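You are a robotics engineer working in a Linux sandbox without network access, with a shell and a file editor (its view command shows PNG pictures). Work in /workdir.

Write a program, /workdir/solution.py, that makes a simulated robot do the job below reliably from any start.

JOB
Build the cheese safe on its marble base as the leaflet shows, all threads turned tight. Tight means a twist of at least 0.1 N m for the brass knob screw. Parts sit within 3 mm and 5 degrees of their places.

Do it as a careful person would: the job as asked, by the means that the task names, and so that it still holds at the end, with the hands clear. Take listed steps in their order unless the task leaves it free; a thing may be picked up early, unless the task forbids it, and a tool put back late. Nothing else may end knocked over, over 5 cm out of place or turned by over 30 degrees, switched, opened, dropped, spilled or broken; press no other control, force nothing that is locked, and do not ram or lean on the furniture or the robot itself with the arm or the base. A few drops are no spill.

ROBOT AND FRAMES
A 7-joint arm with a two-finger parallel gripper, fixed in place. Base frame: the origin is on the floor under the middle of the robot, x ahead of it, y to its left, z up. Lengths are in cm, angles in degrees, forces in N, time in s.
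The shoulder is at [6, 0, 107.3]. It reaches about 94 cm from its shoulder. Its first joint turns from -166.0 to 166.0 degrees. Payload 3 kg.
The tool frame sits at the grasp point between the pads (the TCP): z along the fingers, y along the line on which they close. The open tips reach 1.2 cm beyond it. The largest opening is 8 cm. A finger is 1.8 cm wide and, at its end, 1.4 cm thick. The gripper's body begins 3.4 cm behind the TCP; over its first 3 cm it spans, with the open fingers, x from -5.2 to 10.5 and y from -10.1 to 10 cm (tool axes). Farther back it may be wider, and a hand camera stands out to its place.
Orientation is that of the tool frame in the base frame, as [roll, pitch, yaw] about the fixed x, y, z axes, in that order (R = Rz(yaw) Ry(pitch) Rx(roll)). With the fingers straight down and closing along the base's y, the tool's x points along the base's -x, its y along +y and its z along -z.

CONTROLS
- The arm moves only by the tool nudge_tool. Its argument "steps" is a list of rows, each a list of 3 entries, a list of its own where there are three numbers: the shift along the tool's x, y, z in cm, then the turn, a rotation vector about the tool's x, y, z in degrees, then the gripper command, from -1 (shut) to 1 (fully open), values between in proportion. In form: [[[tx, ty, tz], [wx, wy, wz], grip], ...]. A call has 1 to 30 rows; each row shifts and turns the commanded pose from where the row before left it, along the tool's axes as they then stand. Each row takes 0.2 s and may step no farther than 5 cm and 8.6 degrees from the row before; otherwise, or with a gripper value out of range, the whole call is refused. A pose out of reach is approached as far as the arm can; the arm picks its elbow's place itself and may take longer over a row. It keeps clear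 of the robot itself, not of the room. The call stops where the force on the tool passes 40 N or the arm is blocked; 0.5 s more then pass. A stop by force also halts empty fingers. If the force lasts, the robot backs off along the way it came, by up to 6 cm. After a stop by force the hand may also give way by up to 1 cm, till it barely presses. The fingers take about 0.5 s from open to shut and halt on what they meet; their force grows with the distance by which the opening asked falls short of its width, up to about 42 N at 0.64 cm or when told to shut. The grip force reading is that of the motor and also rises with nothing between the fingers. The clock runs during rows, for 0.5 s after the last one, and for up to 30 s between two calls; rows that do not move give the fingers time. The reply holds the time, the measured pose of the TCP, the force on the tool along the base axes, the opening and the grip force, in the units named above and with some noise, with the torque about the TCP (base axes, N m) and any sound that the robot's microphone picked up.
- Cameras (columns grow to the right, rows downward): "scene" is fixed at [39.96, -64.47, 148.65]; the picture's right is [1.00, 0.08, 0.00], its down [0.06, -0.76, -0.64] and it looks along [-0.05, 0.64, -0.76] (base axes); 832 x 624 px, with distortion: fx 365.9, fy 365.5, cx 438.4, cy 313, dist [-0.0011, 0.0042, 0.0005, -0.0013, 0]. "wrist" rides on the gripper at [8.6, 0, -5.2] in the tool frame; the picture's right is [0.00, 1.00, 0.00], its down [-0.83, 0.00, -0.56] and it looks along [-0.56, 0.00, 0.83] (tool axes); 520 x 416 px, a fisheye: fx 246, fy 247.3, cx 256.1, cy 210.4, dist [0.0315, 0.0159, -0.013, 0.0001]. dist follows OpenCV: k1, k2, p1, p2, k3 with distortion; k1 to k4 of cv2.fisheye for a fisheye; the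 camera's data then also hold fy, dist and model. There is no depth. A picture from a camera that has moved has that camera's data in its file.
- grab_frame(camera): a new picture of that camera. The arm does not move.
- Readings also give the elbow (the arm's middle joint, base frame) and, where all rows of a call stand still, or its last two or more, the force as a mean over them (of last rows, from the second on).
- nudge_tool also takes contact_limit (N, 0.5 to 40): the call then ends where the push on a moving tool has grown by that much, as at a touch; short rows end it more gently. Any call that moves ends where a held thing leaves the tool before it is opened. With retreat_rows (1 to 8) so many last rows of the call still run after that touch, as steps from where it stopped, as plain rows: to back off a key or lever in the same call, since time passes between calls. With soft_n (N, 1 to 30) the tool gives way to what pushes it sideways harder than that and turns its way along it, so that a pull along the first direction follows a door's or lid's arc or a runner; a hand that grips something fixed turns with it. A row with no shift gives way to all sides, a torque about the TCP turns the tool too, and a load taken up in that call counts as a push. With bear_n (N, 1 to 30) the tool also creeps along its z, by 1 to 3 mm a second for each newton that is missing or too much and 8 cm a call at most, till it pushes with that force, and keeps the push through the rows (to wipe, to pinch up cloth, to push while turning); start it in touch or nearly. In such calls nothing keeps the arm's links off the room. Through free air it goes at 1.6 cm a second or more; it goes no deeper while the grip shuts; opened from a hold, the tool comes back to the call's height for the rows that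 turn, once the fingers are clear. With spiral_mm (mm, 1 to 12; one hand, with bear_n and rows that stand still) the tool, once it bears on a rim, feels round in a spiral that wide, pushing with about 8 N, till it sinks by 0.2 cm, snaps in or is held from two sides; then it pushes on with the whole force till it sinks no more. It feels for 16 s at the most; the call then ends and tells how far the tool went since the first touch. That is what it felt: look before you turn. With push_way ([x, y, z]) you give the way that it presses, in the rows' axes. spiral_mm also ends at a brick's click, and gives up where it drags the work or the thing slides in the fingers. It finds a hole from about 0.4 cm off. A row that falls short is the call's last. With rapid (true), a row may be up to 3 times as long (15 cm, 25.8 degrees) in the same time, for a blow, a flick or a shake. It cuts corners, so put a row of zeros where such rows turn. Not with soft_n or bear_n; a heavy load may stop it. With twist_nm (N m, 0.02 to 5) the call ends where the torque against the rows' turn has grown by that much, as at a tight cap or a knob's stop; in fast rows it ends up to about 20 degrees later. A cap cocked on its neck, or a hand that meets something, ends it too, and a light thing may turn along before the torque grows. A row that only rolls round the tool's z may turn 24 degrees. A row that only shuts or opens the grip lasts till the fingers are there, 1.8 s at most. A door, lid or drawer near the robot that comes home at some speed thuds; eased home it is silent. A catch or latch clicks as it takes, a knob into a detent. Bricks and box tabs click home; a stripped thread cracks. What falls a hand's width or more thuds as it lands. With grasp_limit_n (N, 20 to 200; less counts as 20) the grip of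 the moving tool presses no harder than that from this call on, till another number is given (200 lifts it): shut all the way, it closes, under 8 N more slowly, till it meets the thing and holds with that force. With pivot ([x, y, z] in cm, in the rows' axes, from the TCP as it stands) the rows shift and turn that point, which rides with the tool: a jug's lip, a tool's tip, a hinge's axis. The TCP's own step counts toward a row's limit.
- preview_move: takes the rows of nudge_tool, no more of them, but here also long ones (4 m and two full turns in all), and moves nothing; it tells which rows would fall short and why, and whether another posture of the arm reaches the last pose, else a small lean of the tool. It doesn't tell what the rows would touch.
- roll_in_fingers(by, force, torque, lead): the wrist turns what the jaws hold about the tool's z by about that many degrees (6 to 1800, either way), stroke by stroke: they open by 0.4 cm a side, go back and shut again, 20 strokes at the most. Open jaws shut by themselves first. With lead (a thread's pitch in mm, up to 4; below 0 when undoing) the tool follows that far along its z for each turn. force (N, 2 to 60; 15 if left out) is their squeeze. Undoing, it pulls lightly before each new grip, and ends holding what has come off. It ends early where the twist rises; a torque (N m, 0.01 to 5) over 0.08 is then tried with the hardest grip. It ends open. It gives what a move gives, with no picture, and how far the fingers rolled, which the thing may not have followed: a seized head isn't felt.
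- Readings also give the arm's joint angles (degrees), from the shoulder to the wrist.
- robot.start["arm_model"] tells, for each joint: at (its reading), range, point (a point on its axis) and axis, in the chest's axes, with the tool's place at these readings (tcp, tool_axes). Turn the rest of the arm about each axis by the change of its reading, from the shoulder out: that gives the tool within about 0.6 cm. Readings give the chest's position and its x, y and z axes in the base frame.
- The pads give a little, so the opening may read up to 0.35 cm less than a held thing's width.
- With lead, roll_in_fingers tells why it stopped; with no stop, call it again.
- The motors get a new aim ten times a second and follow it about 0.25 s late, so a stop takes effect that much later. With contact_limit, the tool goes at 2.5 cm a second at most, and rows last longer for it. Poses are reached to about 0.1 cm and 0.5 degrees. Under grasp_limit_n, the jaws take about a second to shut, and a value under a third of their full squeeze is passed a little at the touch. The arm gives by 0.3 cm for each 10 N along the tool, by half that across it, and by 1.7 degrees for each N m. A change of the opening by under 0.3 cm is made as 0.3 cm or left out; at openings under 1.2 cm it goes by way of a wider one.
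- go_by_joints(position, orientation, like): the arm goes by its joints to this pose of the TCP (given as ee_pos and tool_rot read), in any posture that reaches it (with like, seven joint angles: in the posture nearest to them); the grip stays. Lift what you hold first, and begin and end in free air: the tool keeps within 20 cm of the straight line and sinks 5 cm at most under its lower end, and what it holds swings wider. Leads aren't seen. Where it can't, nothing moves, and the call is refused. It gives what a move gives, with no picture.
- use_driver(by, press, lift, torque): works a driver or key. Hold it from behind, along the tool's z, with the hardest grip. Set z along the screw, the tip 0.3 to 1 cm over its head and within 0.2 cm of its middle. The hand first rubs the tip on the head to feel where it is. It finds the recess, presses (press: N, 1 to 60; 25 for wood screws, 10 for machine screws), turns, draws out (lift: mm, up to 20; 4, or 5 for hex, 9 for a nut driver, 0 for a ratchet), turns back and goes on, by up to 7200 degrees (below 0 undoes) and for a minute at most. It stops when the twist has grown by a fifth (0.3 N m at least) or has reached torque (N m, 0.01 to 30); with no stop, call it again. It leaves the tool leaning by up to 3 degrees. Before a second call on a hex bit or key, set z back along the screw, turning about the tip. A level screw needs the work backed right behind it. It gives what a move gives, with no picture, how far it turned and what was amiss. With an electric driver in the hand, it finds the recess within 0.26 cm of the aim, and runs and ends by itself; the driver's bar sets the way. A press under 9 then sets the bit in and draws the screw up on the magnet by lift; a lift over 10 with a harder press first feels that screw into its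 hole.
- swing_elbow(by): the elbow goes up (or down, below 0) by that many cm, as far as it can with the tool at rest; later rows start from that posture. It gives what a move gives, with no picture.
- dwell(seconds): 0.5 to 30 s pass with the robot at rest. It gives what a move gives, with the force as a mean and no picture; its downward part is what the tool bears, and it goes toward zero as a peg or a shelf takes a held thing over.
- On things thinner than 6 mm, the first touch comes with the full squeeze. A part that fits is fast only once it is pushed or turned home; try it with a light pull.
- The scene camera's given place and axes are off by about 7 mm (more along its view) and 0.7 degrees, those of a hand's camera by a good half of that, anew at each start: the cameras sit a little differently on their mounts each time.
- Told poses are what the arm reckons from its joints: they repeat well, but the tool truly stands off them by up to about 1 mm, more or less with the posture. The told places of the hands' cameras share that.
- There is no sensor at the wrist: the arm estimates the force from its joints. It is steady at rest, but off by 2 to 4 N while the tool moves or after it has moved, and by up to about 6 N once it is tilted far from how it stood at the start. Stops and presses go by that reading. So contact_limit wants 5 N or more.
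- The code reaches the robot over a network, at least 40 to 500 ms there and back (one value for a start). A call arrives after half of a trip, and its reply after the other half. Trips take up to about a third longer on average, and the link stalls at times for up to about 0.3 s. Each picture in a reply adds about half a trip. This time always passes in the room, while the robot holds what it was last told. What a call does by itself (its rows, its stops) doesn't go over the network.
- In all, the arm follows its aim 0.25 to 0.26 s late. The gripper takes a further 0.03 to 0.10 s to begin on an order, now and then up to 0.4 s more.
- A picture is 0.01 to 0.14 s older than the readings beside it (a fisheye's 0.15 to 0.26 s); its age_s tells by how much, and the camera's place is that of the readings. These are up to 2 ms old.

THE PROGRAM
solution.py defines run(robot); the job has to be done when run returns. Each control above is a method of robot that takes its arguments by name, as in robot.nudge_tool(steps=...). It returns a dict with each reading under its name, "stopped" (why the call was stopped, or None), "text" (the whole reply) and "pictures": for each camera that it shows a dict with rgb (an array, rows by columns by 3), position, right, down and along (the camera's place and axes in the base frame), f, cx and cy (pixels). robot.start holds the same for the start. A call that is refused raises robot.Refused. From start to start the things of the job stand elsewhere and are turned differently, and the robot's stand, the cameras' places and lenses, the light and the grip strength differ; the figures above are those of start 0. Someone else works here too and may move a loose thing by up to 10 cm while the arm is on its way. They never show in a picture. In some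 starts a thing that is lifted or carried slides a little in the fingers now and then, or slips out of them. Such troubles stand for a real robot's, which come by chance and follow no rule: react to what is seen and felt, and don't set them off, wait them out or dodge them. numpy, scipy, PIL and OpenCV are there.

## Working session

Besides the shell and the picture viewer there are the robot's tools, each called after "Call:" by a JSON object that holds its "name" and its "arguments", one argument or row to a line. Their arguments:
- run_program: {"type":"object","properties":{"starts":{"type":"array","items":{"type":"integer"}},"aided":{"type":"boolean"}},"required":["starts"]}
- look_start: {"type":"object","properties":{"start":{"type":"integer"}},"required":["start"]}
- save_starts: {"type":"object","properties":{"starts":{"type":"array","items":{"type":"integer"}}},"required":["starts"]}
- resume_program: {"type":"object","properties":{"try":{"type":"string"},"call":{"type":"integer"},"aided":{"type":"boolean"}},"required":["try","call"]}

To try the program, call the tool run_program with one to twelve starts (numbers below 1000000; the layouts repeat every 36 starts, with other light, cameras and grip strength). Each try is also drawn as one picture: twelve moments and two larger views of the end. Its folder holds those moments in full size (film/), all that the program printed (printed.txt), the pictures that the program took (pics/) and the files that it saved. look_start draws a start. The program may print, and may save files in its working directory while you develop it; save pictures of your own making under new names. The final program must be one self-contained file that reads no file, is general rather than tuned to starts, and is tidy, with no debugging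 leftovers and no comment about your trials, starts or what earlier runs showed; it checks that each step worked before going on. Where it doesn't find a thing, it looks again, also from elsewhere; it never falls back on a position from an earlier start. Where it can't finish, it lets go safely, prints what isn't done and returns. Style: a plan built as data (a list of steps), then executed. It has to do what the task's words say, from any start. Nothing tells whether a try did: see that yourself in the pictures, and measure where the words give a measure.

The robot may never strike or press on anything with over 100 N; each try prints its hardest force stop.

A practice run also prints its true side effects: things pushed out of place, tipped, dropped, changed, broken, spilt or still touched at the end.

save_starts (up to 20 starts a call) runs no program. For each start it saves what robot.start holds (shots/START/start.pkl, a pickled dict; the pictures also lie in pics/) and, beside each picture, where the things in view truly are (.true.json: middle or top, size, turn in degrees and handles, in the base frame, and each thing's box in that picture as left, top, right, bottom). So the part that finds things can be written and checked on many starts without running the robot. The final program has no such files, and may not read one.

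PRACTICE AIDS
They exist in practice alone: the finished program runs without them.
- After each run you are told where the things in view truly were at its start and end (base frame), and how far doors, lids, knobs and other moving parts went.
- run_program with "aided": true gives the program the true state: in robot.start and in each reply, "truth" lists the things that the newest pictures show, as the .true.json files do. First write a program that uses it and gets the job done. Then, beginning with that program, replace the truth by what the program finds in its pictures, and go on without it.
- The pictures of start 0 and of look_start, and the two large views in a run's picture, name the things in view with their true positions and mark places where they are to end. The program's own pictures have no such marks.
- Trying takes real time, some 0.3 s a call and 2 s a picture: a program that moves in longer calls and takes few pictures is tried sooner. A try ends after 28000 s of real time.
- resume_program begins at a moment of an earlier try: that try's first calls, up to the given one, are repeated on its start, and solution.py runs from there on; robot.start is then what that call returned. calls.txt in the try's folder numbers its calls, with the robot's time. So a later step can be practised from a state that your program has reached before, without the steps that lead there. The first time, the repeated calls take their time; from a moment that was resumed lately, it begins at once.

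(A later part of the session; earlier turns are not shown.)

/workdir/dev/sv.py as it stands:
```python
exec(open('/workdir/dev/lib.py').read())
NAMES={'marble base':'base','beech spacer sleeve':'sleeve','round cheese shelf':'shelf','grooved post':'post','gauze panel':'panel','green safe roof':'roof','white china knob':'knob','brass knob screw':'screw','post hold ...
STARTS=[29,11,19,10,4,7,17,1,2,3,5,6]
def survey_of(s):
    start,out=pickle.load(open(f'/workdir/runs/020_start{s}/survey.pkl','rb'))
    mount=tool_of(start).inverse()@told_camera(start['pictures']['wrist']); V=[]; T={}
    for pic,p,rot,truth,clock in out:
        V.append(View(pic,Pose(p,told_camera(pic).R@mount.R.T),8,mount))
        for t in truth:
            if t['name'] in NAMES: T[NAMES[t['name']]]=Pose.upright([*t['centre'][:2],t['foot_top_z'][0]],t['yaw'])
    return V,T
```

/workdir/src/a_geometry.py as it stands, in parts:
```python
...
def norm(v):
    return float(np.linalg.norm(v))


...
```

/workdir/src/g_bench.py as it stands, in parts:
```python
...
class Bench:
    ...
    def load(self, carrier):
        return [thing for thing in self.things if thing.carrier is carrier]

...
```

```bash
cd /workdir; cat src/i_job.py dev/dbg.py dev/build.py dev/lib.py dev/sum.py dev/tr.sh
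```

```text
# --------------------------------------------------------------------------------------- job

KNOB_TOP = KNOB_SEAT + KNOB_HIGH
POST_TOP = SOCKET_FLOOR + POST_HIGH
# For the parts that go over the rod: the heights of the foot at the end and where it is let go.
ON_ROD = {"sleeve": (SLAB, 9.4), "shelf": (SLAB + SLEEVE_HIGH, 11.4),
          "roof": (ROOF_SEAT, ROOF_SEAT), "knob": (KNOB_SEAT, KNOB_SEAT)}
TWIST = 0.35            # N m, for the knob screw


class Job:
    """The steps of the job. Each raises Trouble if it did not work, and can then be run again."""

    def __init__(self, robot):
        self.robot, self.arm = robot, Arm(robot)
        self.bench = Bench(self.arm)
        self.hands = Hands(self.bench)
        self.base = self.views = None

    def find_base(self):
        bench = self.bench
        self.views = bench.survey()
        bench.things, bench.table_z = [], table_height_of(self.views)
        bench.table_tint = table_tint_of(self.views, bench.table_z)
        chart = bench.chart(self.views)
        bench.table_top = chart.table_top()
        if not bench.discover("base", chart, rough=True):
            raise Trouble("the base was not found")
        self.base = bench.one("base")
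        if not bench.calibrate():
            raise Trouble("the base could not be measured")

    def find_parts(self):
        bench = self.bench
        chart = bench.chart(self.views or bench.survey(turned=-8))
        self.views = None
        missing = [kind for kind in LOOKS if not bench.all(kind) and not bench.discover(kind, chart)]
        if set(missing) - {"leaflet"}:
            raise Trouble("not found: " + ", ".join(missing))

    def slide_on(self, kind):
        height, release = ON_ROD[kind]
        self.hands.transfer(self.bench.one(kind), [Seat(self.base, Pose.upright(height * Z, yaw), ROD_TOP, release)
                                                   for yaw in range(0, 360, 90 if kind == "roof" else 30)])

    def bring_base_near(self):
        """Draws the base nearer if the hand could not get over its far side."""
        over = [Pose(self.base.pose(SOCKET * toward(yaw) + (POST_TOP + PANEL_HIGH + 0.5) * Z), DOWN)
                for yaw in range(0, 360, 90)]
        lack = 0.4 - min(spare_reach(tool) for tool in over)
        if lack > 0:
            grasps = [Pose((ROD_TOP - 1.6) * Z, pointing(yaw, tilt)) for yaw in ANY_YAW for tilt in (0, 15, 30)]
            self.hands.draw_near(self.base, grasps, 1.3, lack + 0.8, 14)

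    def next_of(self, kind):
        """Of the parts of a kind that are not in the safe, one that is astray, or else the nearest."""
        return min((part for part in self.bench.all(kind) if part.carrier is not self.base),
                   key=lambda part: (isinstance(part.carrier, Thing), norm(part.pose.p - SHOULDER)))

    def views_round(self, thing):
        self.arm.grip(OPEN)
        return [self.hands.see(thing, lambda: Pose(thing.pose.p, pointing(azimuth(thing.pose.p) + yaw)))
                for yaw in (-35, 55, 145)]

    def read_grooves(self):
        """Finds which way each post's grooves face."""
        bench, stand = self.bench, self.bench.one("stand")
        views = self.views_round(stand)
        for post in bench.load(stand):
            fits = [bench.fit(post, views, (0.15, 0.15, 0.03, 0.5, 0.5, 2), post.pose @ Pose.upright((0, 0, 0), yaw))
                    for yaw in range(0, 360, 90)]
            post.pose = max(fits, key=lambda fit: fit.quality).pose

    def set_post(self, corner):
        x, y = corner
        place = Pose.upright((x, y, SOCKET_FLOOR), heading((-x, -y)) - 45)
        self.hands.transfer(self.next_of("post"), [Seat(self.base, place, SLAB, SOCKET_FLOOR)])

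    def measure_posts(self):
        views = self.views_round(self.base)
        for post in self.bench.all("post"):
            post.pose = self.bench.fit(post, views, (0.02, 0.02, 0.02, 0.5, 0.5, 1)).pose

    def bring_rack_near(self):
        """Draws the rack nearer by its nearest panel if the hand could not get at the farthest."""
        rack, rule = self.bench.one("rack"), HANDLING["panel"]
        lack = 0.4 - min(spare_reach(Pose(panel.pose(rule.height * Z), DOWN)) for panel in self.bench.load(rack))
        if lack > 0:
            grasps = [self.next_of("panel").place @ Pose(rule.height * Z, pointing(yaw)) for yaw in rule.yaws]
            self.hands.draw_near(rack, grasps, rule.width, lack + 0.8, 4.5)

    def set_panel(self, side):
        tops = [min((post.place(POST_HIGH * Z) for post in self.bench.all("post")),
                    key=lambda top: norm(top[:2] - CORNERS[corner % 4])) for corner in (side, side + 1)]
        middle, along = (tops[0] + tops[1]) / 2, heading(tops[1] - tops[0])
        panel = self.next_of("panel")
        self.hands.transfer(panel, [Seat(self.base, Pose.upright((*middle[:2], SLAB), along + yaw), POST_TOP, 3.65)
                                    for yaw in (0, 180)])
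        top = self.hands.touch(panel.pose(PANEL_HIGH * Z), self.arm.aim.R)
        dbg("panel top", top - SLAB - PANEL_HIGH)

    def set_screw(self):
        self.hands.transfer(self.bench.one("screw"), [Seat(self.base, Pose.upright(15.7 * Z, yaw), KNOB_TOP, 16.1)
                                                      for yaw in range(0, 360, 30)])

    def run_screw_in(self):
        """Turns the screw down with the fingers."""
        arm, base = self.arm, self.base

        def tool():
            return Pose(base.pose((KNOB_TOP + 1.75) * Z), pointing(azimuth(base.pose.p) + 45))

        self.hands.see(base, tool)
        arm.grip(2.2)
        arm.creep(tool().raised(3))
        self.bench.confirm(base, arm.picture(), 0.15)
        arm.move(tool().raised(3))
        arm.creep(tool())
        for _ in range(3):
            arm.note(self.robot.roll_in_fingers(by=720, force=15, torque=0.06, lead=0.8))
            if arm.stopped:
                break
        arm.grip(2.2)
        arm.creep(arm.aim.raised(4))
        top = self.hands.touch(base.pose((KNOB_TOP + 0.4) * Z), tool().R)
        dbg("screw top", top - KNOB_TOP)

    def take_driver(self):
        arm, bench, hands, driver = self.arm, self.bench, self.hands, self.bench.one("driver")
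        if driver.lost:
            hands.retrieve(driver)
        arm.grip(OPEN)
        views = []
        for yaw in (0, 90):
            R = min((pointing(driver.pose.yaw + yaw + flip) for flip in (0, 180)),
                    key=lambda R: abs(wrist_roll(Pose(driver.pose.p, R)) - 45))
            views.append(hands.see(driver, lambda: Pose(driver.pose.p - 2 * toward(hand_yaw(R)), R)))
        driver.pose = bench.fit(driver, views, (0.1, 0.1, 0.05, 0.7, 0.7, 0), frame=driver.pose.raised(2),
                                moves=LEANT_IN_HOLE).pose
        hands.pick(driver, [Seat(driver.carrier, driver.place, BLOCK_HIGH, 0.5)])

    def tighten(self):
        arm, bench, hands, base, driver = self.arm, self.bench, self.hands, self.base, self.bench.one("driver")
        if hands.held is not driver:
            self.take_driver()

        def tool(offset=(0, 0)):
            R = pointing(azimuth(base.pose.p) + 45)
            return Pose(base.pose((*offset, KNOB_TOP + 1.0)) - R @ driver.place.p, R)

        hands.see(base, tool)
        for offset in OFFSETS[:6]:
            arm.creep(tool())
            view = arm.picture()
            hands.measure_hold(driver, view)
            bench.confirm(base, view, 0.15)
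            arm.move(tool(offset))
            reply = self.robot.use_driver(by=720, press=10, lift=4, torque=TWIST)
            arm.note(reply)
            depth = hands.foot_height(driver) - KNOB_TOP
            dbg("driven", reply.get("turned"), arm.stopped, depth)
            arm.move(arm.aim.raised(1.5))
            if "twist" in (reply["stopped"] or "") and depth < 0.15:
                return
        raise Trouble("the screw did not come tight")

    def return_driver(self):
        block = self.bench.one("block")
        self.hands.transfer(self.bench.one("driver"), [Seat(block, Pose.upright((0, 3, 0.5), yaw), BLOCK_HIGH, 0.5)
                                                       for yaw in (0, 180)])
        self.bench.rise()


PLAN = ([("find the base", Job.find_base), ("find the parts", Job.find_parts),
         ("slide the sleeve over the rod", Job.slide_on, "sleeve"),
         ("slide the shelf over the rod", Job.slide_on, "shelf"),
         ("bring the base within reach", Job.bring_base_near),
         ("see how the posts are turned", Job.read_grooves)]
        + [(f"set post {i + 1}", Job.set_post, corner) for i, corner in enumerate(CORNERS)]
        + [("measure the posts", Job.measure_posts), ("bring the panels within reach", Job.bring_rack_near)]
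        + [(f"slide in panel {side + 1}", Job.set_panel, side) for side in range(4)]
        + [("put on the roof", Job.slide_on, "roof"), ("put on the knob", Job.slide_on, "knob"),
           ("set the screw into the knob", Job.set_screw), ("run the screw in", Job.run_screw_in),
           ("tighten the screw", Job.tighten), ("put the screwdriver back", Job.return_driver)])


def run(robot):
    job = Job(robot)
    for index, (name, step, *arguments) in enumerate(PLAN):
        dbg_step(job, name)
        for attempt in range(3):
            try:
                if attempt:
                    job.hands.recover()
                step(job, *arguments)
                break
            except (Trouble, robot.Refused) as trouble:
                print(f"{name}: {trouble}")
                dbg("TROUBLE", name, trouble)
        else:
            return
    print("The cheese safe is built.")


import pickle, time, atexit
np.set_printoptions(suppress=True, precision=2, linewidth=200)
_SKIP=('clock','ee_pos','tool_rot','wrist_force','torque','width','grasp_force','joint angles','elbow','chest position','chest axes','mean force','stopped')
_LOG=open('trace.txt','w'); _REC=dict(views=[],fits=[],steps=[],shapes={}); _N=[0]
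_NAMES={'marble base':'base','beech spacer sleeve':'sleeve','round cheese shelf':'shelf','grooved post':'post','gauze panel':'panel','green safe roof':'roof','white china knob':'knob','brass knob screw':'screw','post holder':'stand','panel holder':'rack','screwdriver holder':'block','cross screwdriver':'driver'}
def dbg(*a): print(*[round(float(x),2) if isinstance(x,(float,np.floating)) else tuple(round(float(y),2) for y in x) if isinstance(x,tuple) else x for x in a],file=_LOG,flush=True)
def dbg_reply(o):
    _REC.setdefault('arm',[]).append((_N[0],o['ee_pos'],o['tool_rot'],o['elbow'],o['joint angles']))
    dbg('  .',_N[0],o['clock'],o['ee_pos'],o['tool_rot'],o.get('mean force',o['wrist_force']),'E%s J%s'%(o['elbow'],o['joint angles']) if 0 else '',o['width'],(o['stopped'] or '')[:90],*[l[:200] for l in o['text'].split('\n') if l.split(':')[0] not in _SKIP and not l.startswith(('joints allow','stopped in row','truth'))])
def dbg_fit(thing,views,shape,pose,fit,tag=''):
    dbg('   fit',len(_REC['fits']),tag,thing.kind,[v.index for v in views],'q%.2f'%fit.quality,'n%d'%fit.count,np.r_[fit.pose.p-pose.p,turn_of(fit.pose.R@pose.R.T)],'|',fit.pose.p,fit.pose.yaw,_truth(thing.kind,fit.pose,views[-1]))
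    _REC['fits'].append((thing.kind,tag,[(v.index,v.camera.p,v.camera.R,[(_key(s),p.p,p.R) for s,p in v.blockers]) for v in views],_key(shape),pose.p,pose.R,fit.pose.p,fit.pose.R,fit.quality))
def _key(s):
    k=hash((s.rows.round(2).tobytes(),len(s.solids),len(s.walls))); _REC['shapes'].setdefault(k,(s.rows.astype(np.float32),s.walls,s.solids)); return k
def _truth(kind,pose,v):
    T=[t for t in v.truth if _NAMES.get(t['name'])==kind]
    if not T: return ''
    mid=pose([0,0,SHAPES[kind].cloud[:,2].max()/2]); t=min(T,key=lambda t:norm(t['centre']-mid))
    return f"T {mid-t['centre']} {wrap(pose.yaw-t['yaw']):.0f} tilt {t['tilt']}"
def dbg_step(job,name):
    dbg('STEP',name,'call',_N[0],'cpu %.0f'%time.process_time()); b=job.bench; P=lambda p:None if p is None else (p.p,p.R)
    _REC['steps'].append(dict(name=name,call=_N[0],mount=P(job.arm.mount),told=P(job.arm.told_mount),opening=job.arm.opening,table=(b.table_z,b.table_tint,b.table_top),
        things=[(t.kind,P(t.place),-1 if t.carrier is job.arm else b.things.index(t.carrier) if t.carrier else None) for t in b.things]))
_picture=Arm.picture
def _pic(self):
    v=_picture(self); v.index=len(_REC['views']); v.truth=_LAST[0].get('truth',[])
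    _REC['views'].append(dict(call=_N[0],tool=(v.tool.p,v.tool.R),width=self.width,f=v.focal,c=v.centre,dist=v.distortion,truth=v.truth)); dbg('   view',v.index,'call',_N[0]); return v
Arm.picture=_pic; _LAST=[None]
_SEEN={}
def _watch(o):
    for t in o.get('truth',[]):
        k=_NAMES.get(t['name'],t['name'])
        if k in('post','panel'): continue
        c=np.array(t['centre']); old=_SEEN.get(k); _SEEN[k]=(c,_N[0])
        if old is not None and norm(c-old[0])>1 and abs(c[2]-old[0][2])<.3 and c[2]<(83 if k=='base' else 77): dbg('MOVED',k,old[0],'->',c,'calls',old[1],_N[0])
class _Robot:
    def __init__(s,r): s._r=r; s.start=r.start; s.Refused=r.Refused
    def __getattr__(s,n):
        def call(**k):
            _N[0]+=1; _LAST[0]=getattr(s._r,n)(**k); _watch(_LAST[0]); return _LAST[0]
        return call
_run=run
RESUME=None
def run(robot):
    robot=_Robot(robot)
    try:
        if RESUME:
            folder,name=RESUME; st=[s for s in pickle.load(open(f'/workdir/runs/{folder}/rec.pkl','rb'))['steps'] if s['name']==name][-1] if isinstance(folder,str) else folder
            _N[0]=st['call']; robot.start=dict(robot.start); robot.start['pictures']=robot.grab_frame(camera='wrist')['pictures']
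            init=Job.__init__
            def restore(job,r):
                init(job,r); b=job.bench; job.arm.mount=Pose(*st['mount']); job.arm.told_mount=Pose(*st['told']); job.arm.opening=st['opening']; b.table_z,b.table_tint,b.table_top=st['table']
                b.things=[Thing(k,Pose(*p)) for k,p,_ in st['things']]
                for t,(_,_,c) in zip(b.things,st['things']): t.carrier=None if c is None else job.arm if c<0 else b.things[c]
                job.base=b.one('base'); job.views=None; job.arm.picture()
            Job.__init__=restore; del PLAN[:[p[0] for p in PLAN].index(name)]
        _run(robot)
    finally:
        dbg('END cpu %.0f'%time.process_time()); pickle.dump(_REC,open('rec.pkl','wb'))
"""build.py [final] | [resume RUN 'step name'] | [tail files]"""
import glob,sys,re,pickle
s=''.join(open(f).read() for f in sorted(glob.glob('/workdir/src/*.py')))
a=sys.argv[1:]
if a[:1]==['final']:
    s=''.join(l for l in s.splitlines(True) if not re.match(r'\s*dbg\w*\(',l))
else:
    s+=open('/workdir/dev/dbg.py').read()
    if a[:1]==['resume']:
        import numpy as np
        folder=glob.glob(f'/workdir/runs/{a[1]}*')[0]; st=[x for x in pickle.load(open(folder+'/rec.pkl','rb'))['steps'] if x['name'].startswith(a[2])][-1]
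        s+=f"\nRESUME=(pickle.loads({pickle.dumps(st)!r}),{st['name']!r})\n"; print('resume',folder.split('workdir/')[1],'call',st['call']); a=a[3:]
    for f in a: s+=open(f).read()
open('/workdir/solution.py','w').write(s); compile(s,'solution.py','exec')
import glob,pickle,sys
dbg=dbg_fit=dbg_reply=dbg_step=lambda *a:None
for _f in sorted(glob.glob('/workdir/src/*.py')): exec(compile(open(_f).read(),_f,'exec'))
def tool_of(o): return Pose(o['ee_pos'],Rotation.from_euler('xyz',o['tool_rot'],degrees=True).as_matrix())
def save(name,ims,cols=None):
    cols=cols or len(ims); H=max(i.shape[0] for i in ims);W=max(i.shape[1] for i in ims)
    ims=[cv2.copyMakeBorder(np.clip(i,0,255).astype(np.uint8),0,H-i.shape[0],0,W-i.shape[1],0) for i in ims]
    while len(ims)%cols: ims.append(ims[0]*0)
    cv2.imwrite('/workdir/view/'+name+'.png',np.vstack([np.hstack(ims[i:i+cols]) for i in range(0,len(ims),cols)])[:,:,::-1])
def overlay(v,items,size=500,pad=15,box=None):
    S=[v.sight(s,p) for s,p in items]; uv=np.vstack([s[1] for s in S]+[np.zeros((0,2))])
    if box is None:
        if len(uv)==0: box=(0,0,520)
        else:
            lo,hi=uv.min(0)-pad,uv.max(0)+pad; w=(hi-lo).max(); c=(lo+hi)/2; box=(c[0]-w/2,c[1]-w/2,w)
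    k=size/box[2]; M=np.array([[k,0,-box[0]*k],[0,k,-box[1]*k]])
    im=np.clip(cv2.warpAffine(v.image,M,(size,size),flags=cv2.INTER_CUBIC),0,255).astype(np.uint8).copy()
    for _,u,n,c in S:
        if len(u)==0: continue
        d,st=v.match(u,n,c,1.5)
        for p,dd,s in zip(u,d,st):
            q=(M@np.r_[p,1]*16).astype(int); cv2.circle(im,tuple(int(a) for a in q),22,(0,255,255) if abs(dd)<.8 and s>2.5 else (255,0,0),-1,cv2.LINE_AA,4)
    return im
def rect(v,pose,half,res,step=None):
    g=np.arange(-half,half+1e-9,res); P=pose(g[None,:,None]*X-g[:,None,None]*Y)
    im=np.clip(v.sample(v.project(P),v.image),0,255).astype(np.uint8).copy(); n=len(g)
    if step:
        for a in np.arange(-np.floor(half/step)*step,half,step):
            i=int(round((a+half)/res)); ov=im.copy(); cv2.line(ov,(i,0),(i,n),(255,0,0),1); cv2.line(ov,(0,i),(n,i),(255,0,0),1); w=.25 if abs(a)>1e-6 else .6; im=cv2.addWeighted(im,1-w,ov,w,0)
    return im
np.set_printoptions(suppress=True,precision=3,linewidth=150)
def S(p,s=1,sy=None): return Pose(p,np.diag([s,s if sy is None else sy,1]))
def views_of(run):
    out=[]; p=pickle.load(open('/workdir/shots/0/start.pkl','rb'))['pictures']['wrist']
    for tag,im,tp,tR,w,mp,mR in pickle.load(open(glob.glob(f'/workdir/runs/{run}*/views.pkl')[0],'rb')):
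        v=View(dict(p,rgb=im),Pose(tp,tR),w,Pose(mp,mR)); v.tag=tag; out.append(v)
    return out
def label(im,t):
    im=np.clip(im,0,255).astype(np.uint8).copy(); cv2.putText(im,str(t),(4,14),0,.5,(255,0,0),1,cv2.LINE_AA); return im
class Run:
    def __init__(s,name):
        s.dir=glob.glob(f'/workdir/runs/{name}')[0]; s.rec=pickle.load(open(s.dir+'/rec.pkl','rb')); s.pics=sorted(glob.glob(s.dir+'/pics/*_wrist.png'),key=lambda f:int(f.split('/')[-1].split('_')[0]))
    def shape(s,k):
        sh=Shape(); r,sh.walls,sh.solids=s.rec['shapes'][k]; sh.rows=r.astype(float); return sh
    def view(s,i,mount=None):
        m=s.rec['views'][i]; im=cv2.imread(s.pics[len(s.pics)-len(s.rec['views'])+i])[:,:,::-1]
        v=View(dict(rgb=im,f=m['f'][0],fy=m['f'][1],cx=m['c'][0],cy=m['c'][1],dist=m['dist'][::-1][1:]),Pose(*m['tool']),m['width'],mount or Pose(*s.rec['steps'][-1]['mount'])); v.truth=m['truth']; v.index=i; return v
    def fit(s,n):
        kind,tag,views,k,p0,R0,p1,R1,q=s.rec['fits'][n]; V=[]
        for i,cp,cR,bl in views:
            v=s.view(i); v.camera=Pose(cp,cR); v.blockers=[(s.shape(kk),Pose(p,R)) for kk,p,R in bl]; V.append(v)
        return V,s.shape(k),Pose(p0,R0),Pose(p1,R1)
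    def show(s,n,size=450,**k):
        V,sh,_,p=s.fit(n); return label(overlay(V[0],[(sh,p)],size,**k),f"{s.dir[14:]} fit{n} q{s.rec['fits'][n][-1]:.2f}")
"""sum.py RUN [-v]: anomalies in the traces of a run"""
import glob,sys,re
for d in sorted(glob.glob(f'/workdir/runs/{sys.argv[1]}*')):
    out=[]; step=''; low={}; stuck={}
    for l in open(d+'/trace.txt'):
        l=re.sub(' +',' ',l.strip()); w=l.split(' ')
        if w[0]=='STEP': step=' '.join(w[1:-4]); call=w[-3]
        elif w[0]=='fit':
            m=re.search(r'fit (\d+) (\w+ )?(\w+) \[.*?\] q([\d.]+) n(\d+) \[(.*?)\]',l); q=float(m[4]); x=[float(a) for a in m[6].split()]
            if not step.startswith(('find','see how')) and (q<.55 or max(map(abs,x[:3]))>.3 or max(map(abs,x[3:]))>1.5): out.append(f'[{step}] fit{m[1]} {m[2] or ""}{m[3]} q{q} n{m[5]} {x} '+(l[l.index(" T "):] if " T " in l else ''))
        elif w[0]=='stuck': stuck[step]=stuck.get(step,0)+1
        elif w[0]=='grasp':
            e=[float(a) for a in re.findall(r'[-\d.]+',l[l.index('('):])]
            if min(e)<.2 or float(w[5])>15: out.append(l)
        elif w[0]=='down':
            if not -.45<float(w[-1])<.2: out.append(f'[{step}] '+l)
        elif w[0]=='.':
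            m=re.search(r'\] [\d.]+ (\S.*)',l)
            if m and 'changed by as much' not in m[1] and not re.match('fingers rolled|the twist',m[1]) and '[' not in m[1][:3]: out.append(f'[{step}] call {w[1]}: {m[1][:170]}')
        elif w[0] in('view','width','calibration','END') or (w[0]=='find' and w[1]!='again' and step.startswith('find')): pass
        elif l.startswith('panel top') and abs(float(w[2]))<.15 or l.startswith('screw top') and abs(float(w[2])-.42)<.1: pass
        else: out.append(f'[{step}] '+l[:170])
    print('==',d.split('/')[-1],'last:',step,call,'stuck',stuck)
    n=40 if '-v' in sys.argv else 8
    for o in (out if len(out)<=n else out[:n//2]+['...']+out[-n//2:]): print('   ',o)
#!/bin/bash
# tr.sh RUN 'step' [lines] : compact trace from a step on
grep -A${3:-40} "STEP $2" /workdir/runs/$1/trace.txt | grep -v "^   view" | sed -e 's/  */ /g' -e 's/stopped in row \([0-9]*\): the force on the tool changed.*/TOUCH\1/' -e 's/, /,/g' | cut -c1-${4:-150}
```

View /workdir/start0/pics/000_scene.png

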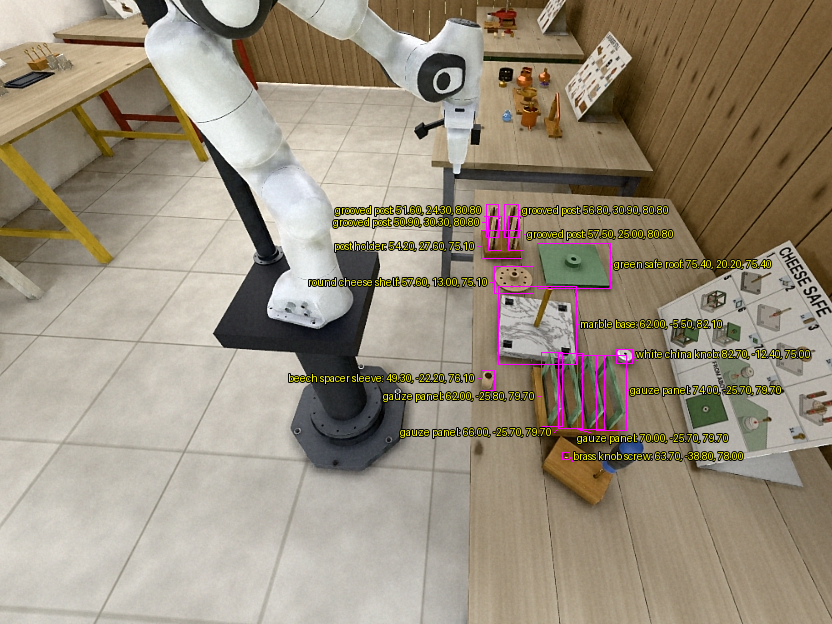

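```bash
cd /workdir; cat dev/layouts.py; ls runs | tail -25; ls shots | wc -l; python3 - <<'E'
import json,glob,numpy as np
for s in range(36):
    f=glob.glob(f'/workdir/shots/{s}/pics/*scene.true.json')
    if not f: print(s,'none'); continue
    T=json.load(open(f[0])); T=T if isinstance(T,list) else T.get('things',T)
    d={t['name']:t for t in T}
    if 'cross screwdriver' not in d or 'screwdriver holder' not in d: print(s,'hidden'); continue
    b=np.array(d['screwdriver holder']['centre'][:2])-[6,0]; r=np.array(d['cross screwdriver']['centre'][:2])-[6,0]
    if np.linalg.norm(r)>74:
        ax=r-b; print(s,'block r %.1f driver r %.1f axis vs radial %.0f'%(np.linalg.norm(b),np.linalg.norm(r),np.degrees(np.arctan2(np.cross(b,ax),b@ax))), 'az %.0f'%np.degrees(np.arctan2(b[1],b[0])))
E
for r in runs/025*; do echo $r; tail -3 $r/printed.txt | cut -c1-200; done
```

```text
exec(open('/workdir/dev/sv.py').read())
import json
def layout(s):
    T={}
    for f in sorted(glob.glob(f'/workdir/shots/{s}/pics/*.true.json')):
        L={}
        for t in json.load(open(f))['things']:
            if t['name'] in NAMES: L.setdefault(NAMES[t['name']],[]).append(Pose.upright([*t['centre'][:2],t['foot_top_z'][0]],t['yaw']))
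        for k,v in L.items():
            if len(v)>len(T.get(k,[])): T[k]=v
    return T
if __name__=='__main__':
    ims=[]
    for s in range(36):
        T=layout(s); im=np.full((330,300,3),255,np.uint8); k=2.4
        px=lambda p:(np.c_[p[:,0]+10,95-p[:,1]]*k).astype(np.int32)
        cv2.circle(im,tuple(px(SHOULDER[None])[0]),int(80*k),(200,200,200),1); cv2.circle(im,tuple(px(SHOULDER[None])[0]),4,(0,0,0),-1)
        col=dict(base=(90,90,90),roof=(0,160,0),sleeve=(255,0,0),shelf=(220,150,100),knob=(0,0,255),panel=(0,100,0),post=(120,60,0),block=(255,140,0),stand=(255,140,0),rack=(255,140,0),driver=(0,0,255),screw=(0,0,0),leaflet=(200,0,200))
        for kind,v in T.items():
            for p in v:
                if kind=='leaflet': p=p@Pose([0,-9.3,0])
                cv2.polylines(im,[cv2.convexHull(px(p(SHAPES[kind].cloud)))],True,col[kind],1,cv2.LINE_AA)
        ims.append(label(im,f"{s} {[k[:3] for k in col if k not in T]}"))
    save('layouts',ims,6)
020_start4
020_start5
020_start6
020_start7
021_start1
022_start10
022_start11
022_start19
022_start29
022_start3
022_start7
023_start10
023_start11
023_start19
023_start29
023_start3
023_start7
025_start0
025_start12
025_start2
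025_start4
025_start5
025_start6
025_start8
025_start9
36
0 hidden
1 block r 74.7 driver r 76.1 axis vs radial 61 az 20
2 block r 71.4 driver r 74.0 axis vs radial 12 az 21
3 block r 73.1 driver r 75.5 axis vs radial 29 az 22
4 hidden
6 hidden
7 block r 77.4 driver r 80.1 axis vs radial 14 az 27
8 hidden
9 hidden
10 hidden
11 hidden
12 hidden
13 hidden
14 hidden
15 hidden
16 hidden
17 hidden
20 hidden
21 hidden
22 hidden
23 hidden
25 hidden
26 hidden
27 hidden
28 hidden
29 hidden
30 hidden
31 hidden
32 hidden
33 hidden
34 hidden
35 hidden
runs/025_start0
The cheese safe is built.
runs/025_start12
tighten the screw: the arm was stopped (stopped in row 3: the force on the tool changed by as much as was asked; the commanded pose now lies on the row's line, as far along as the tool got)
tighten the screw: the arm was stopped (stopped in row 6: the force on the tool passed its limit at 42 N (the readings are from after the stop); the commanded pose is now the measured one)
tighten the screw: the arm was stopped (stopped in row 6: the force on the tool passed its limit at 56 N (the readings are from after the stop); the commanded pose is now the measured one)
runs/025_start2
set the screw into the knob: the base is not under the screw
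set the screw into the knob: the block is not under the screw
set the screw into the knob: the fingers missed the screw
runs/025_start4
tighten the screw: the screw did not come tight
tighten the screw: the screw did not come tight
tighten the screw: the screw did not come tight
runs/025_start5
set the screw into the knob: the screw does not go in
set the screw into the knob: the screw does not go in
set the screw into the knob: the block is not under the screw
runs/025_start6
put on the knob: it slipped out of the fingers
put on the knob: the knob was not found again
put on the knob: the knob was not found again
runs/025_start8
set post 4: the arm was stopped (stopped in row 16: the force on the tool changed by as much as was asked; the commanded pose now lies on the row's line, as far along as the tool got)
set post 4: it slipped out of the fingers
set post 4: the stand could not be measured
runs/025_start9
The cheese safe is built.<stdin>:10: DeprecationWarning: Arrays of 2-dimensional vectors are deprecated. Use arrays of 3-dimensional vectors instead. (deprecated in NumPy 2.0)
```

View /workdir/view/layouts.png

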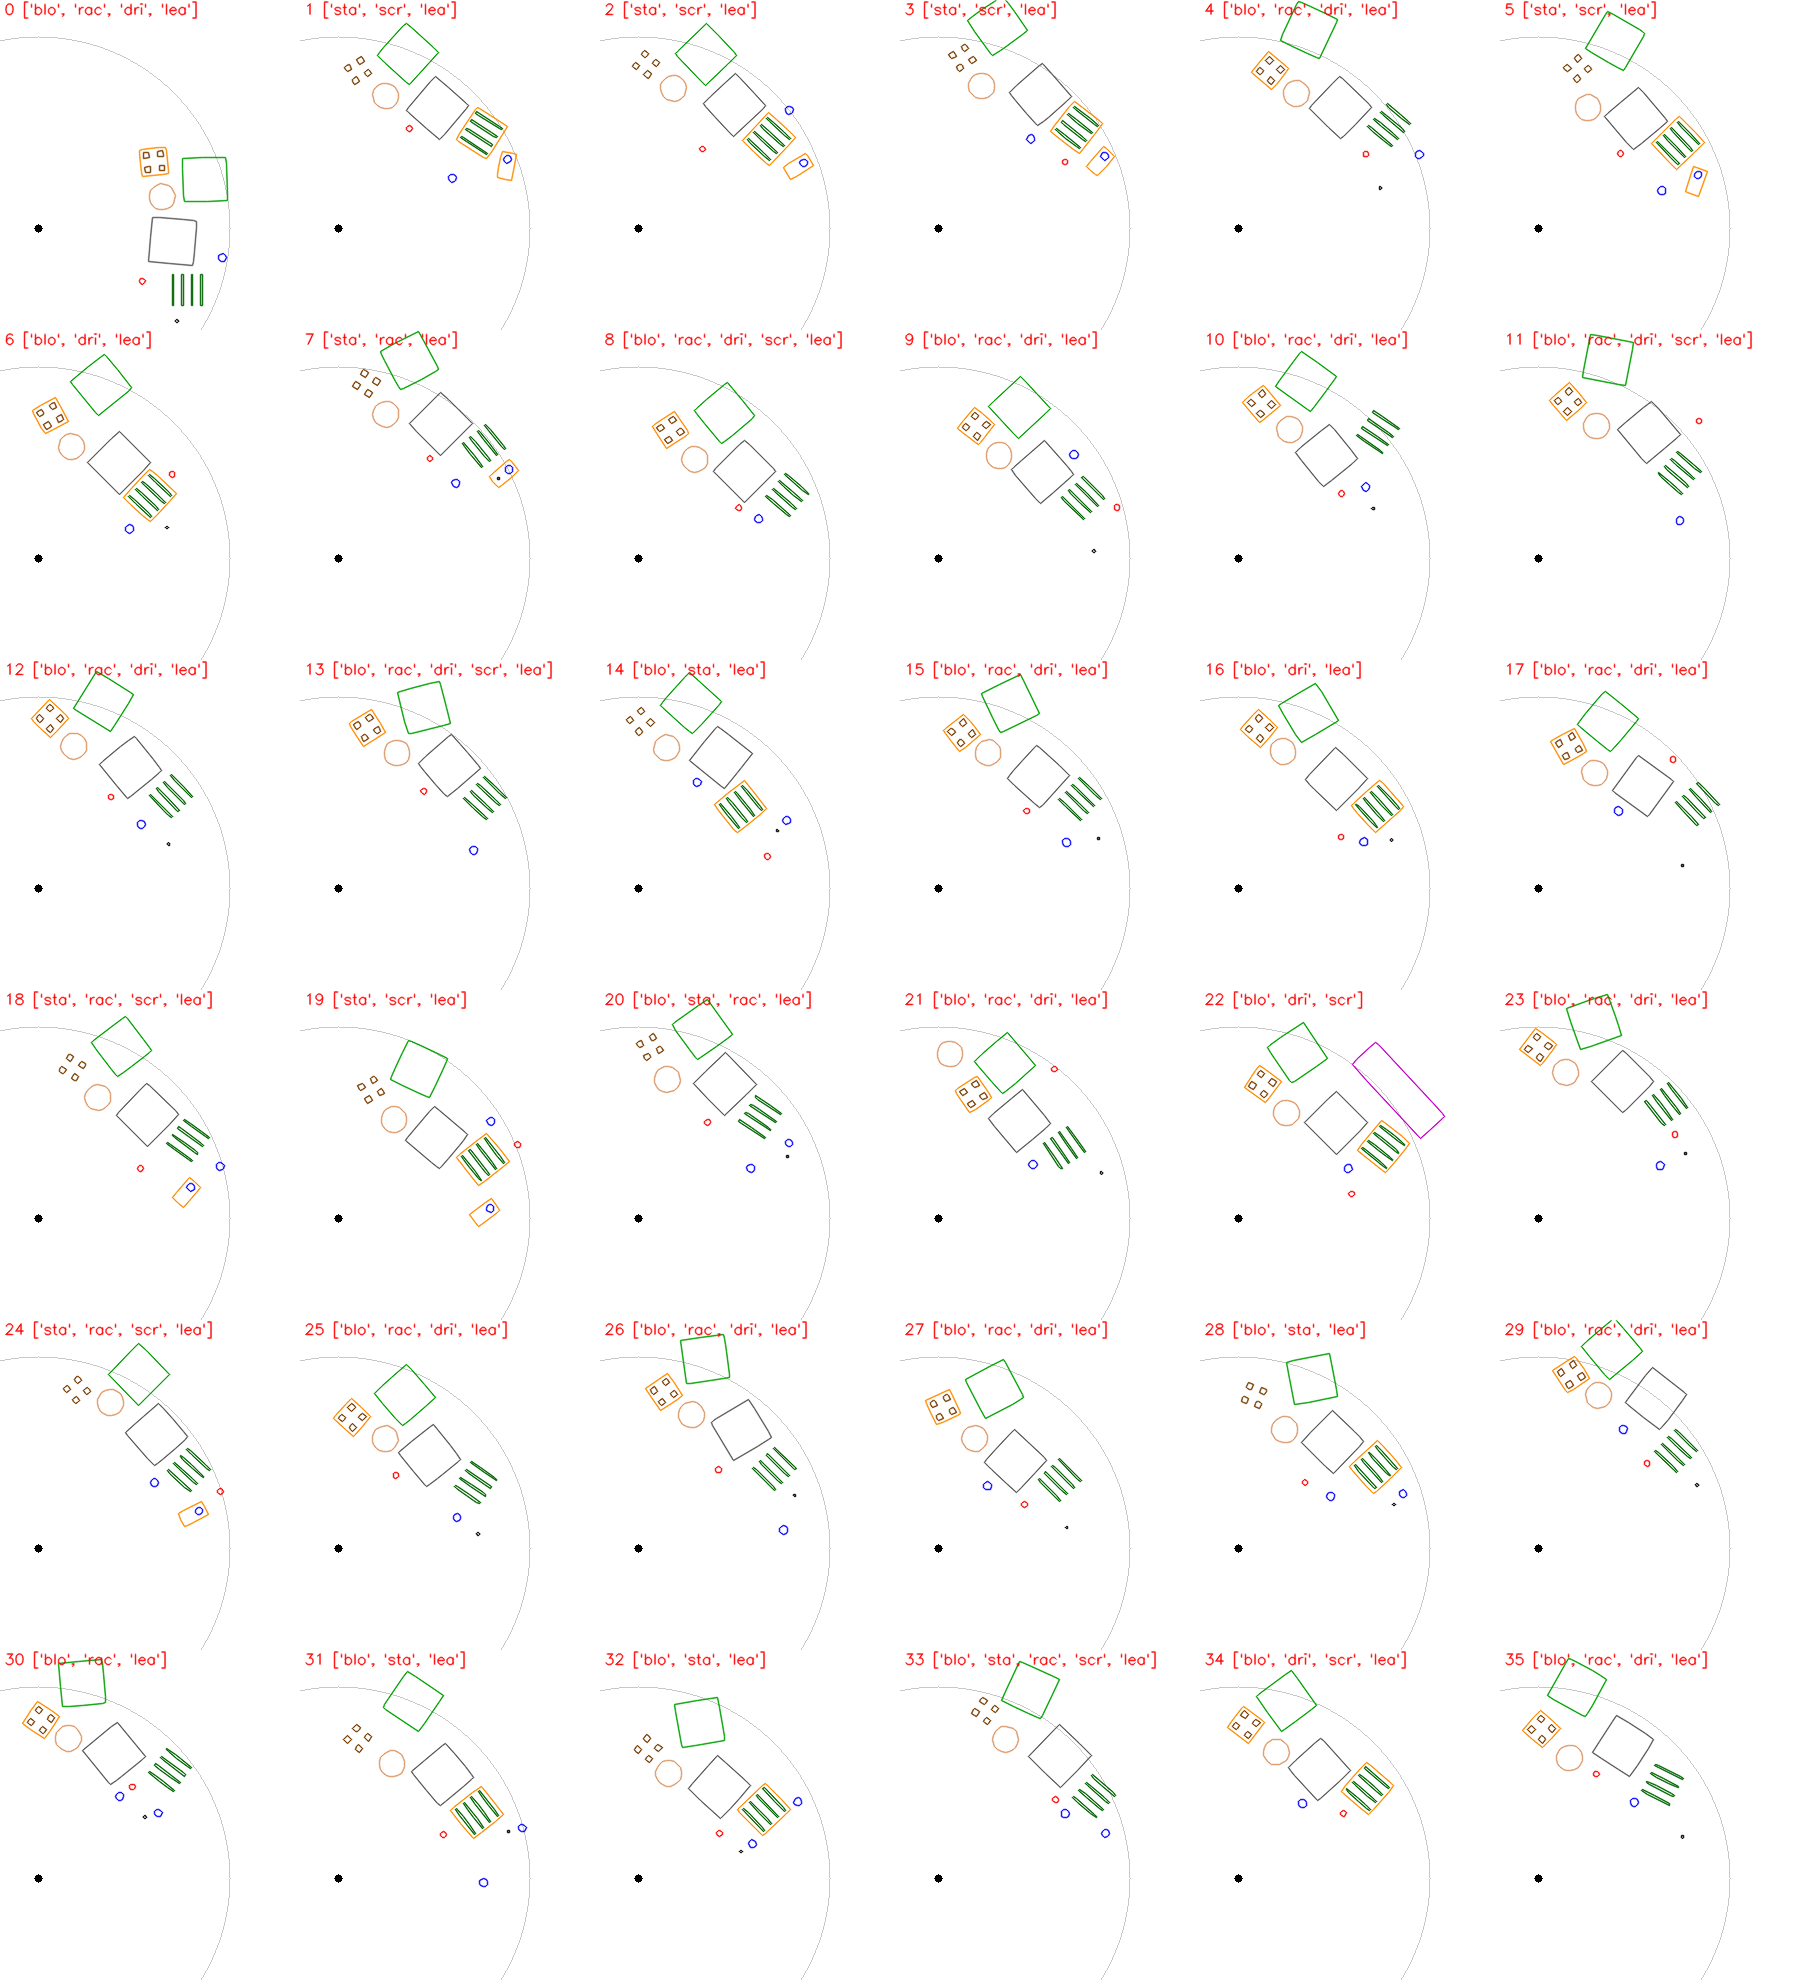

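```bash
cd /workdir; dev/tr.sh 025_start12 'tighten' 45 170 | tail -32; sed -n '/STEP set post 4/,$p' runs/025_start8/trace.txt | grep -v '^   view' | sed -e 's/  */ /g' -e 's/stopped in row \([0-9]*\): the force on the tool changed.*/TOUCH\1/' -e 's/, /,/g' | cut -c1-150 | head -26
```

```text
STEP tighten the screw call 419 cpu 58
 . 420 1102.6 [44.5,50.51,94.7] [179.9,0.0,-82.4] [-0.07,-2.01,-0.02] 7.99 
 . 421 1107.8 [66.87,19.09,98.78] [-179.9,-0.1,-64.4] [0.24,0.96,2.68] 7.99 
 fit 146 block [103] q0.73 n117 [-0.15 0.13 -0. 0. 0. 0.93] | [63.05 19.72 74.08] -63.32 T [0.05 0.02 0.13] -0 tilt 0
 . 423 1113.0 [64.01,20.19,98.76] [-180.0,0.1,-153.2] [0.61,-2.78,2.27] 7.99 
 fit 147 block [104] q0.73 n121 [ 0.05 -0.01 -0. 0. 0. 0.52] | [63.1 19.72 74.08] -62.79 T [0.1 0.02 0.13] 0 tilt 0
 fit 148 driver [103,104] q0.71 n171 [-0. 0.02 0.03 -0.26 0.6 -0. ] | [65.77 21.11 74.61] -62.79 T [0.47 0.15 0.11] 94 tilt 86
 . 425 1114.8 [64.01,20.19,98.76] [-180.0,0.1,-153.2] [0.72,-2.78,2.4] 7.0 
grasp driver yaw 90.0 tilt 0.0 (1.0,)
 . 426 1117.1 [66.05,21.19,98.77] [-179.9,-0.4,-152.8] [-2.62,0.36,1.82] 7.0 
 fit 149 block [105] q0.76 n114 [-0.08 -0.04 0. 0. 0. 0.1 ] | [63.02 19.67 74.08] -62.69 T [ 0.02 -0.03 0.13] 0 tilt 0
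 . 428 1119.3 [65.99,21.16,96.73] [-179.9,-0.4,-152.8] [-0.21,-0.56,4.16] 7.0 
 fit 150 block [106] q0.72 n118 [-0.01 -0. 0. 0. 0. -0.01] | [63.01 19.67 74.08] -62.71 T [ 0.01 -0.03 0.13] 0 tilt 0
 . 430 1121.0 [65.99,21.16,96.73] [-179.9,-0.4,-152.8] [-0.24,-0.49,4.24] 5.0 
 . 431 1122.4 [65.99,21.16,96.73] [-179.9,-0.4,-152.8] [-0.21,-0.49,4.25] 5.0 
 . 432 1125.4 [65.96,21.17,92.28] [-179.9,-0.4,-152.8] [0.68,-0.77,3.66] 5.0 
 . 433 1126.8 [65.96,21.17,92.28] [-179.8,-0.4,-152.8] [0.73,-0.88,3.73] 3.13 
width driver 3.13
 . 434 1130.0 [65.88,21.13,97.19] [-179.9,-0.4,-152.8] [1.26,0.74,-0.24] 2.41 
 . 435 1135.9 [44.46,50.64,111.36] [-179.9,-0.1,-82.2] [1.31,0.89,0.46] 2.41 
 fit 151 base [107] q0.92 n221 [ 0.01 -0.05 -0.03 0. 0. 0.12] | [44.5 50.44 74.05] 38.7 T [0. 0.14 0.03] 90 tilt 0
 . 437 1137.5 [44.47,50.59,111.12] [-179.8,-0.3,-82.2] [0.9,-0.1,2.8] 2.41 TOUCH3
TROUBLE tighten the screw the arm was stopped (TOUCH3
 . 438 1139.1 [44.38,50.63,111.11] [180.0,-0.1,-82.1] [0.78,0.65,1.85] 7.96 
 . 439 1140.9 [44.71,50.73,108.08] [-178.3,0.3,-98.2] [0.6,-0.1,5.3] 7.96 stopped in row 6: the force on the tool passed its limit at 42 N (the readings are from af stops
TROUBLE tighten the screw the arm was stopped (stopped in row 6: the force on the tool passed its limit at 42 N (the readings are from after the stop); the commanded pose
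 . 440 1142.0 [44.71,50.72,108.09] [-178.5,0.3,-98.1] [0.56,0.11,4.72] 7.96 stops so far: 1,the hardest at 42 N
 . 441 1143.7 [45.06,50.82,107.98] [-177.3,1.6,-106.3] [-1.0,-0.6,4.8] 7.96 stopped in row 6: the force on the tool passed its limit at 56 N (the readings are from af sto
TROUBLE tighten the screw the arm was stopped (stopped in row 6: the force on the tool passed its limit at 56 N (the readings are from after the stop); the commanded pose
END cpu 60
STEP set post 4 call 173 cpu 44
 . 174 454.5 [50.34,26.2,91.27] [-180.0,0.4,45.1] [0.68,2.79,0.38] 5.57 
grasp post yaw 180.0 tilt 0.0 (0.98,)
 . 175 460.7 [20.22,57.55,98.71] [179.9,0.0,-55.5] [0.23,1.23,1.35] 5.57 
 fit 77 stand [54] q0.92 n223 [ 0.02 -0.02 -0.01 0. 0. 0.05] | [19.44 53.33 73.99] 34.12 T [ 0.04 -0.07 -0.01] 90 tilt 0
 . 177 466.1 [20.2,57.5,89.78] [179.9,0.0,-55.5] [0.74,3.19,2.54] 5.57 
 fit 78 stand [55] q0.88 n223 [ 0. 0.02 -0.01 0. 0. 0.04] | [19.44 53.35 73.99] 34.16 T [ 0.04 -0.05 -0.01] 90 tilt 0
 . 179 467.9 [20.2,57.5,89.79] [179.9,0.0,-55.5] [0.73,3.18,2.62] 3.58 
 . 180 469.4 [20.2,57.5,89.79] [179.9,0.0,-55.5] [0.74,3.19,2.65] 3.58 
 . 181 472.6 [20.13,57.53,85.24] [179.9,0.0,-55.5] [-0.55,1.8,0.06] 3.58 
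 . 182 474.1 [20.13,57.53,85.24] [179.9,0.0,-55.5] [-0.55,1.81,0.01] 2.16 
width post 2.16
 . 183 476.4 [20.14,57.53,87.66] [179.9,0.0,-55.5] [0.51,1.22,-0.51] 2.16 
 . 184 483.2 [53.56,39.68,107.62] [180.0,-0.1,164.1] [-0.6,1.3,-0.7] 2.16 
 . 185 485.9 [60.3,36.05,107.58] [-179.7,-0.2,135.0] [-0.89,1.33,0.65] 2.16 
 fit 79 base [56] q0.84 n729 [-0.01 -0.01 -0.04 0. 0. 0.18] | [50.28 36.05 73.96] 45.11 T [ 0.08 -0.05 -0.06] 90 tilt 0
 fit 80 held post [56] q0.78 n133 [ 0.06 -0.11 -0.17 0.57 0.92 -0.04] | [60.25 36. 96.96] 134.93 T [ 0.17 -0.16 -0.15] -0 tilt 1
 . 187 488.7 [60.04,36.26,107.79] [180.0,0.7,135.0] [-0.52,1.59,-0.05] 2.16 
 . 188 497.5 [60.05,36.31,88.59] [180.0,0.7,135.0] [-0.1,1.3,3.6] 2.13 TOUCH16
TROUBLE set post 4 the arm was stopped (TOUCH16
 . 189 500.1 [60.03,36.28,91.59] [180.0,0.7,135.0] [-0.45,1.65,-0.52] 2.13 
 . 190 508.0 [59.92,36.26,107.81] [180.0,0.7,135.0] [-0.04,1.84,0.15] 2.13 
 . 191 514.4 [20.22,57.1,107.6] [180.0,1.0,-55.3] [1.3,0.7,-0.7] 0.0 stopped in row 30: the held thing left the tool; the commanded pose is now the me
TROUBLE set post 4 it slipped out of the fingers
 . 192 516.1 [20.22,57.1,107.62] [-180.0,1.1,-55.3] [1.22,0.67,-0.73] 7.95 
 . 193 520.0 [20.23,57.45,98.71] [179.9,0.0,-103.7] [-0.75,1.88,3.13] 7.95 
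```

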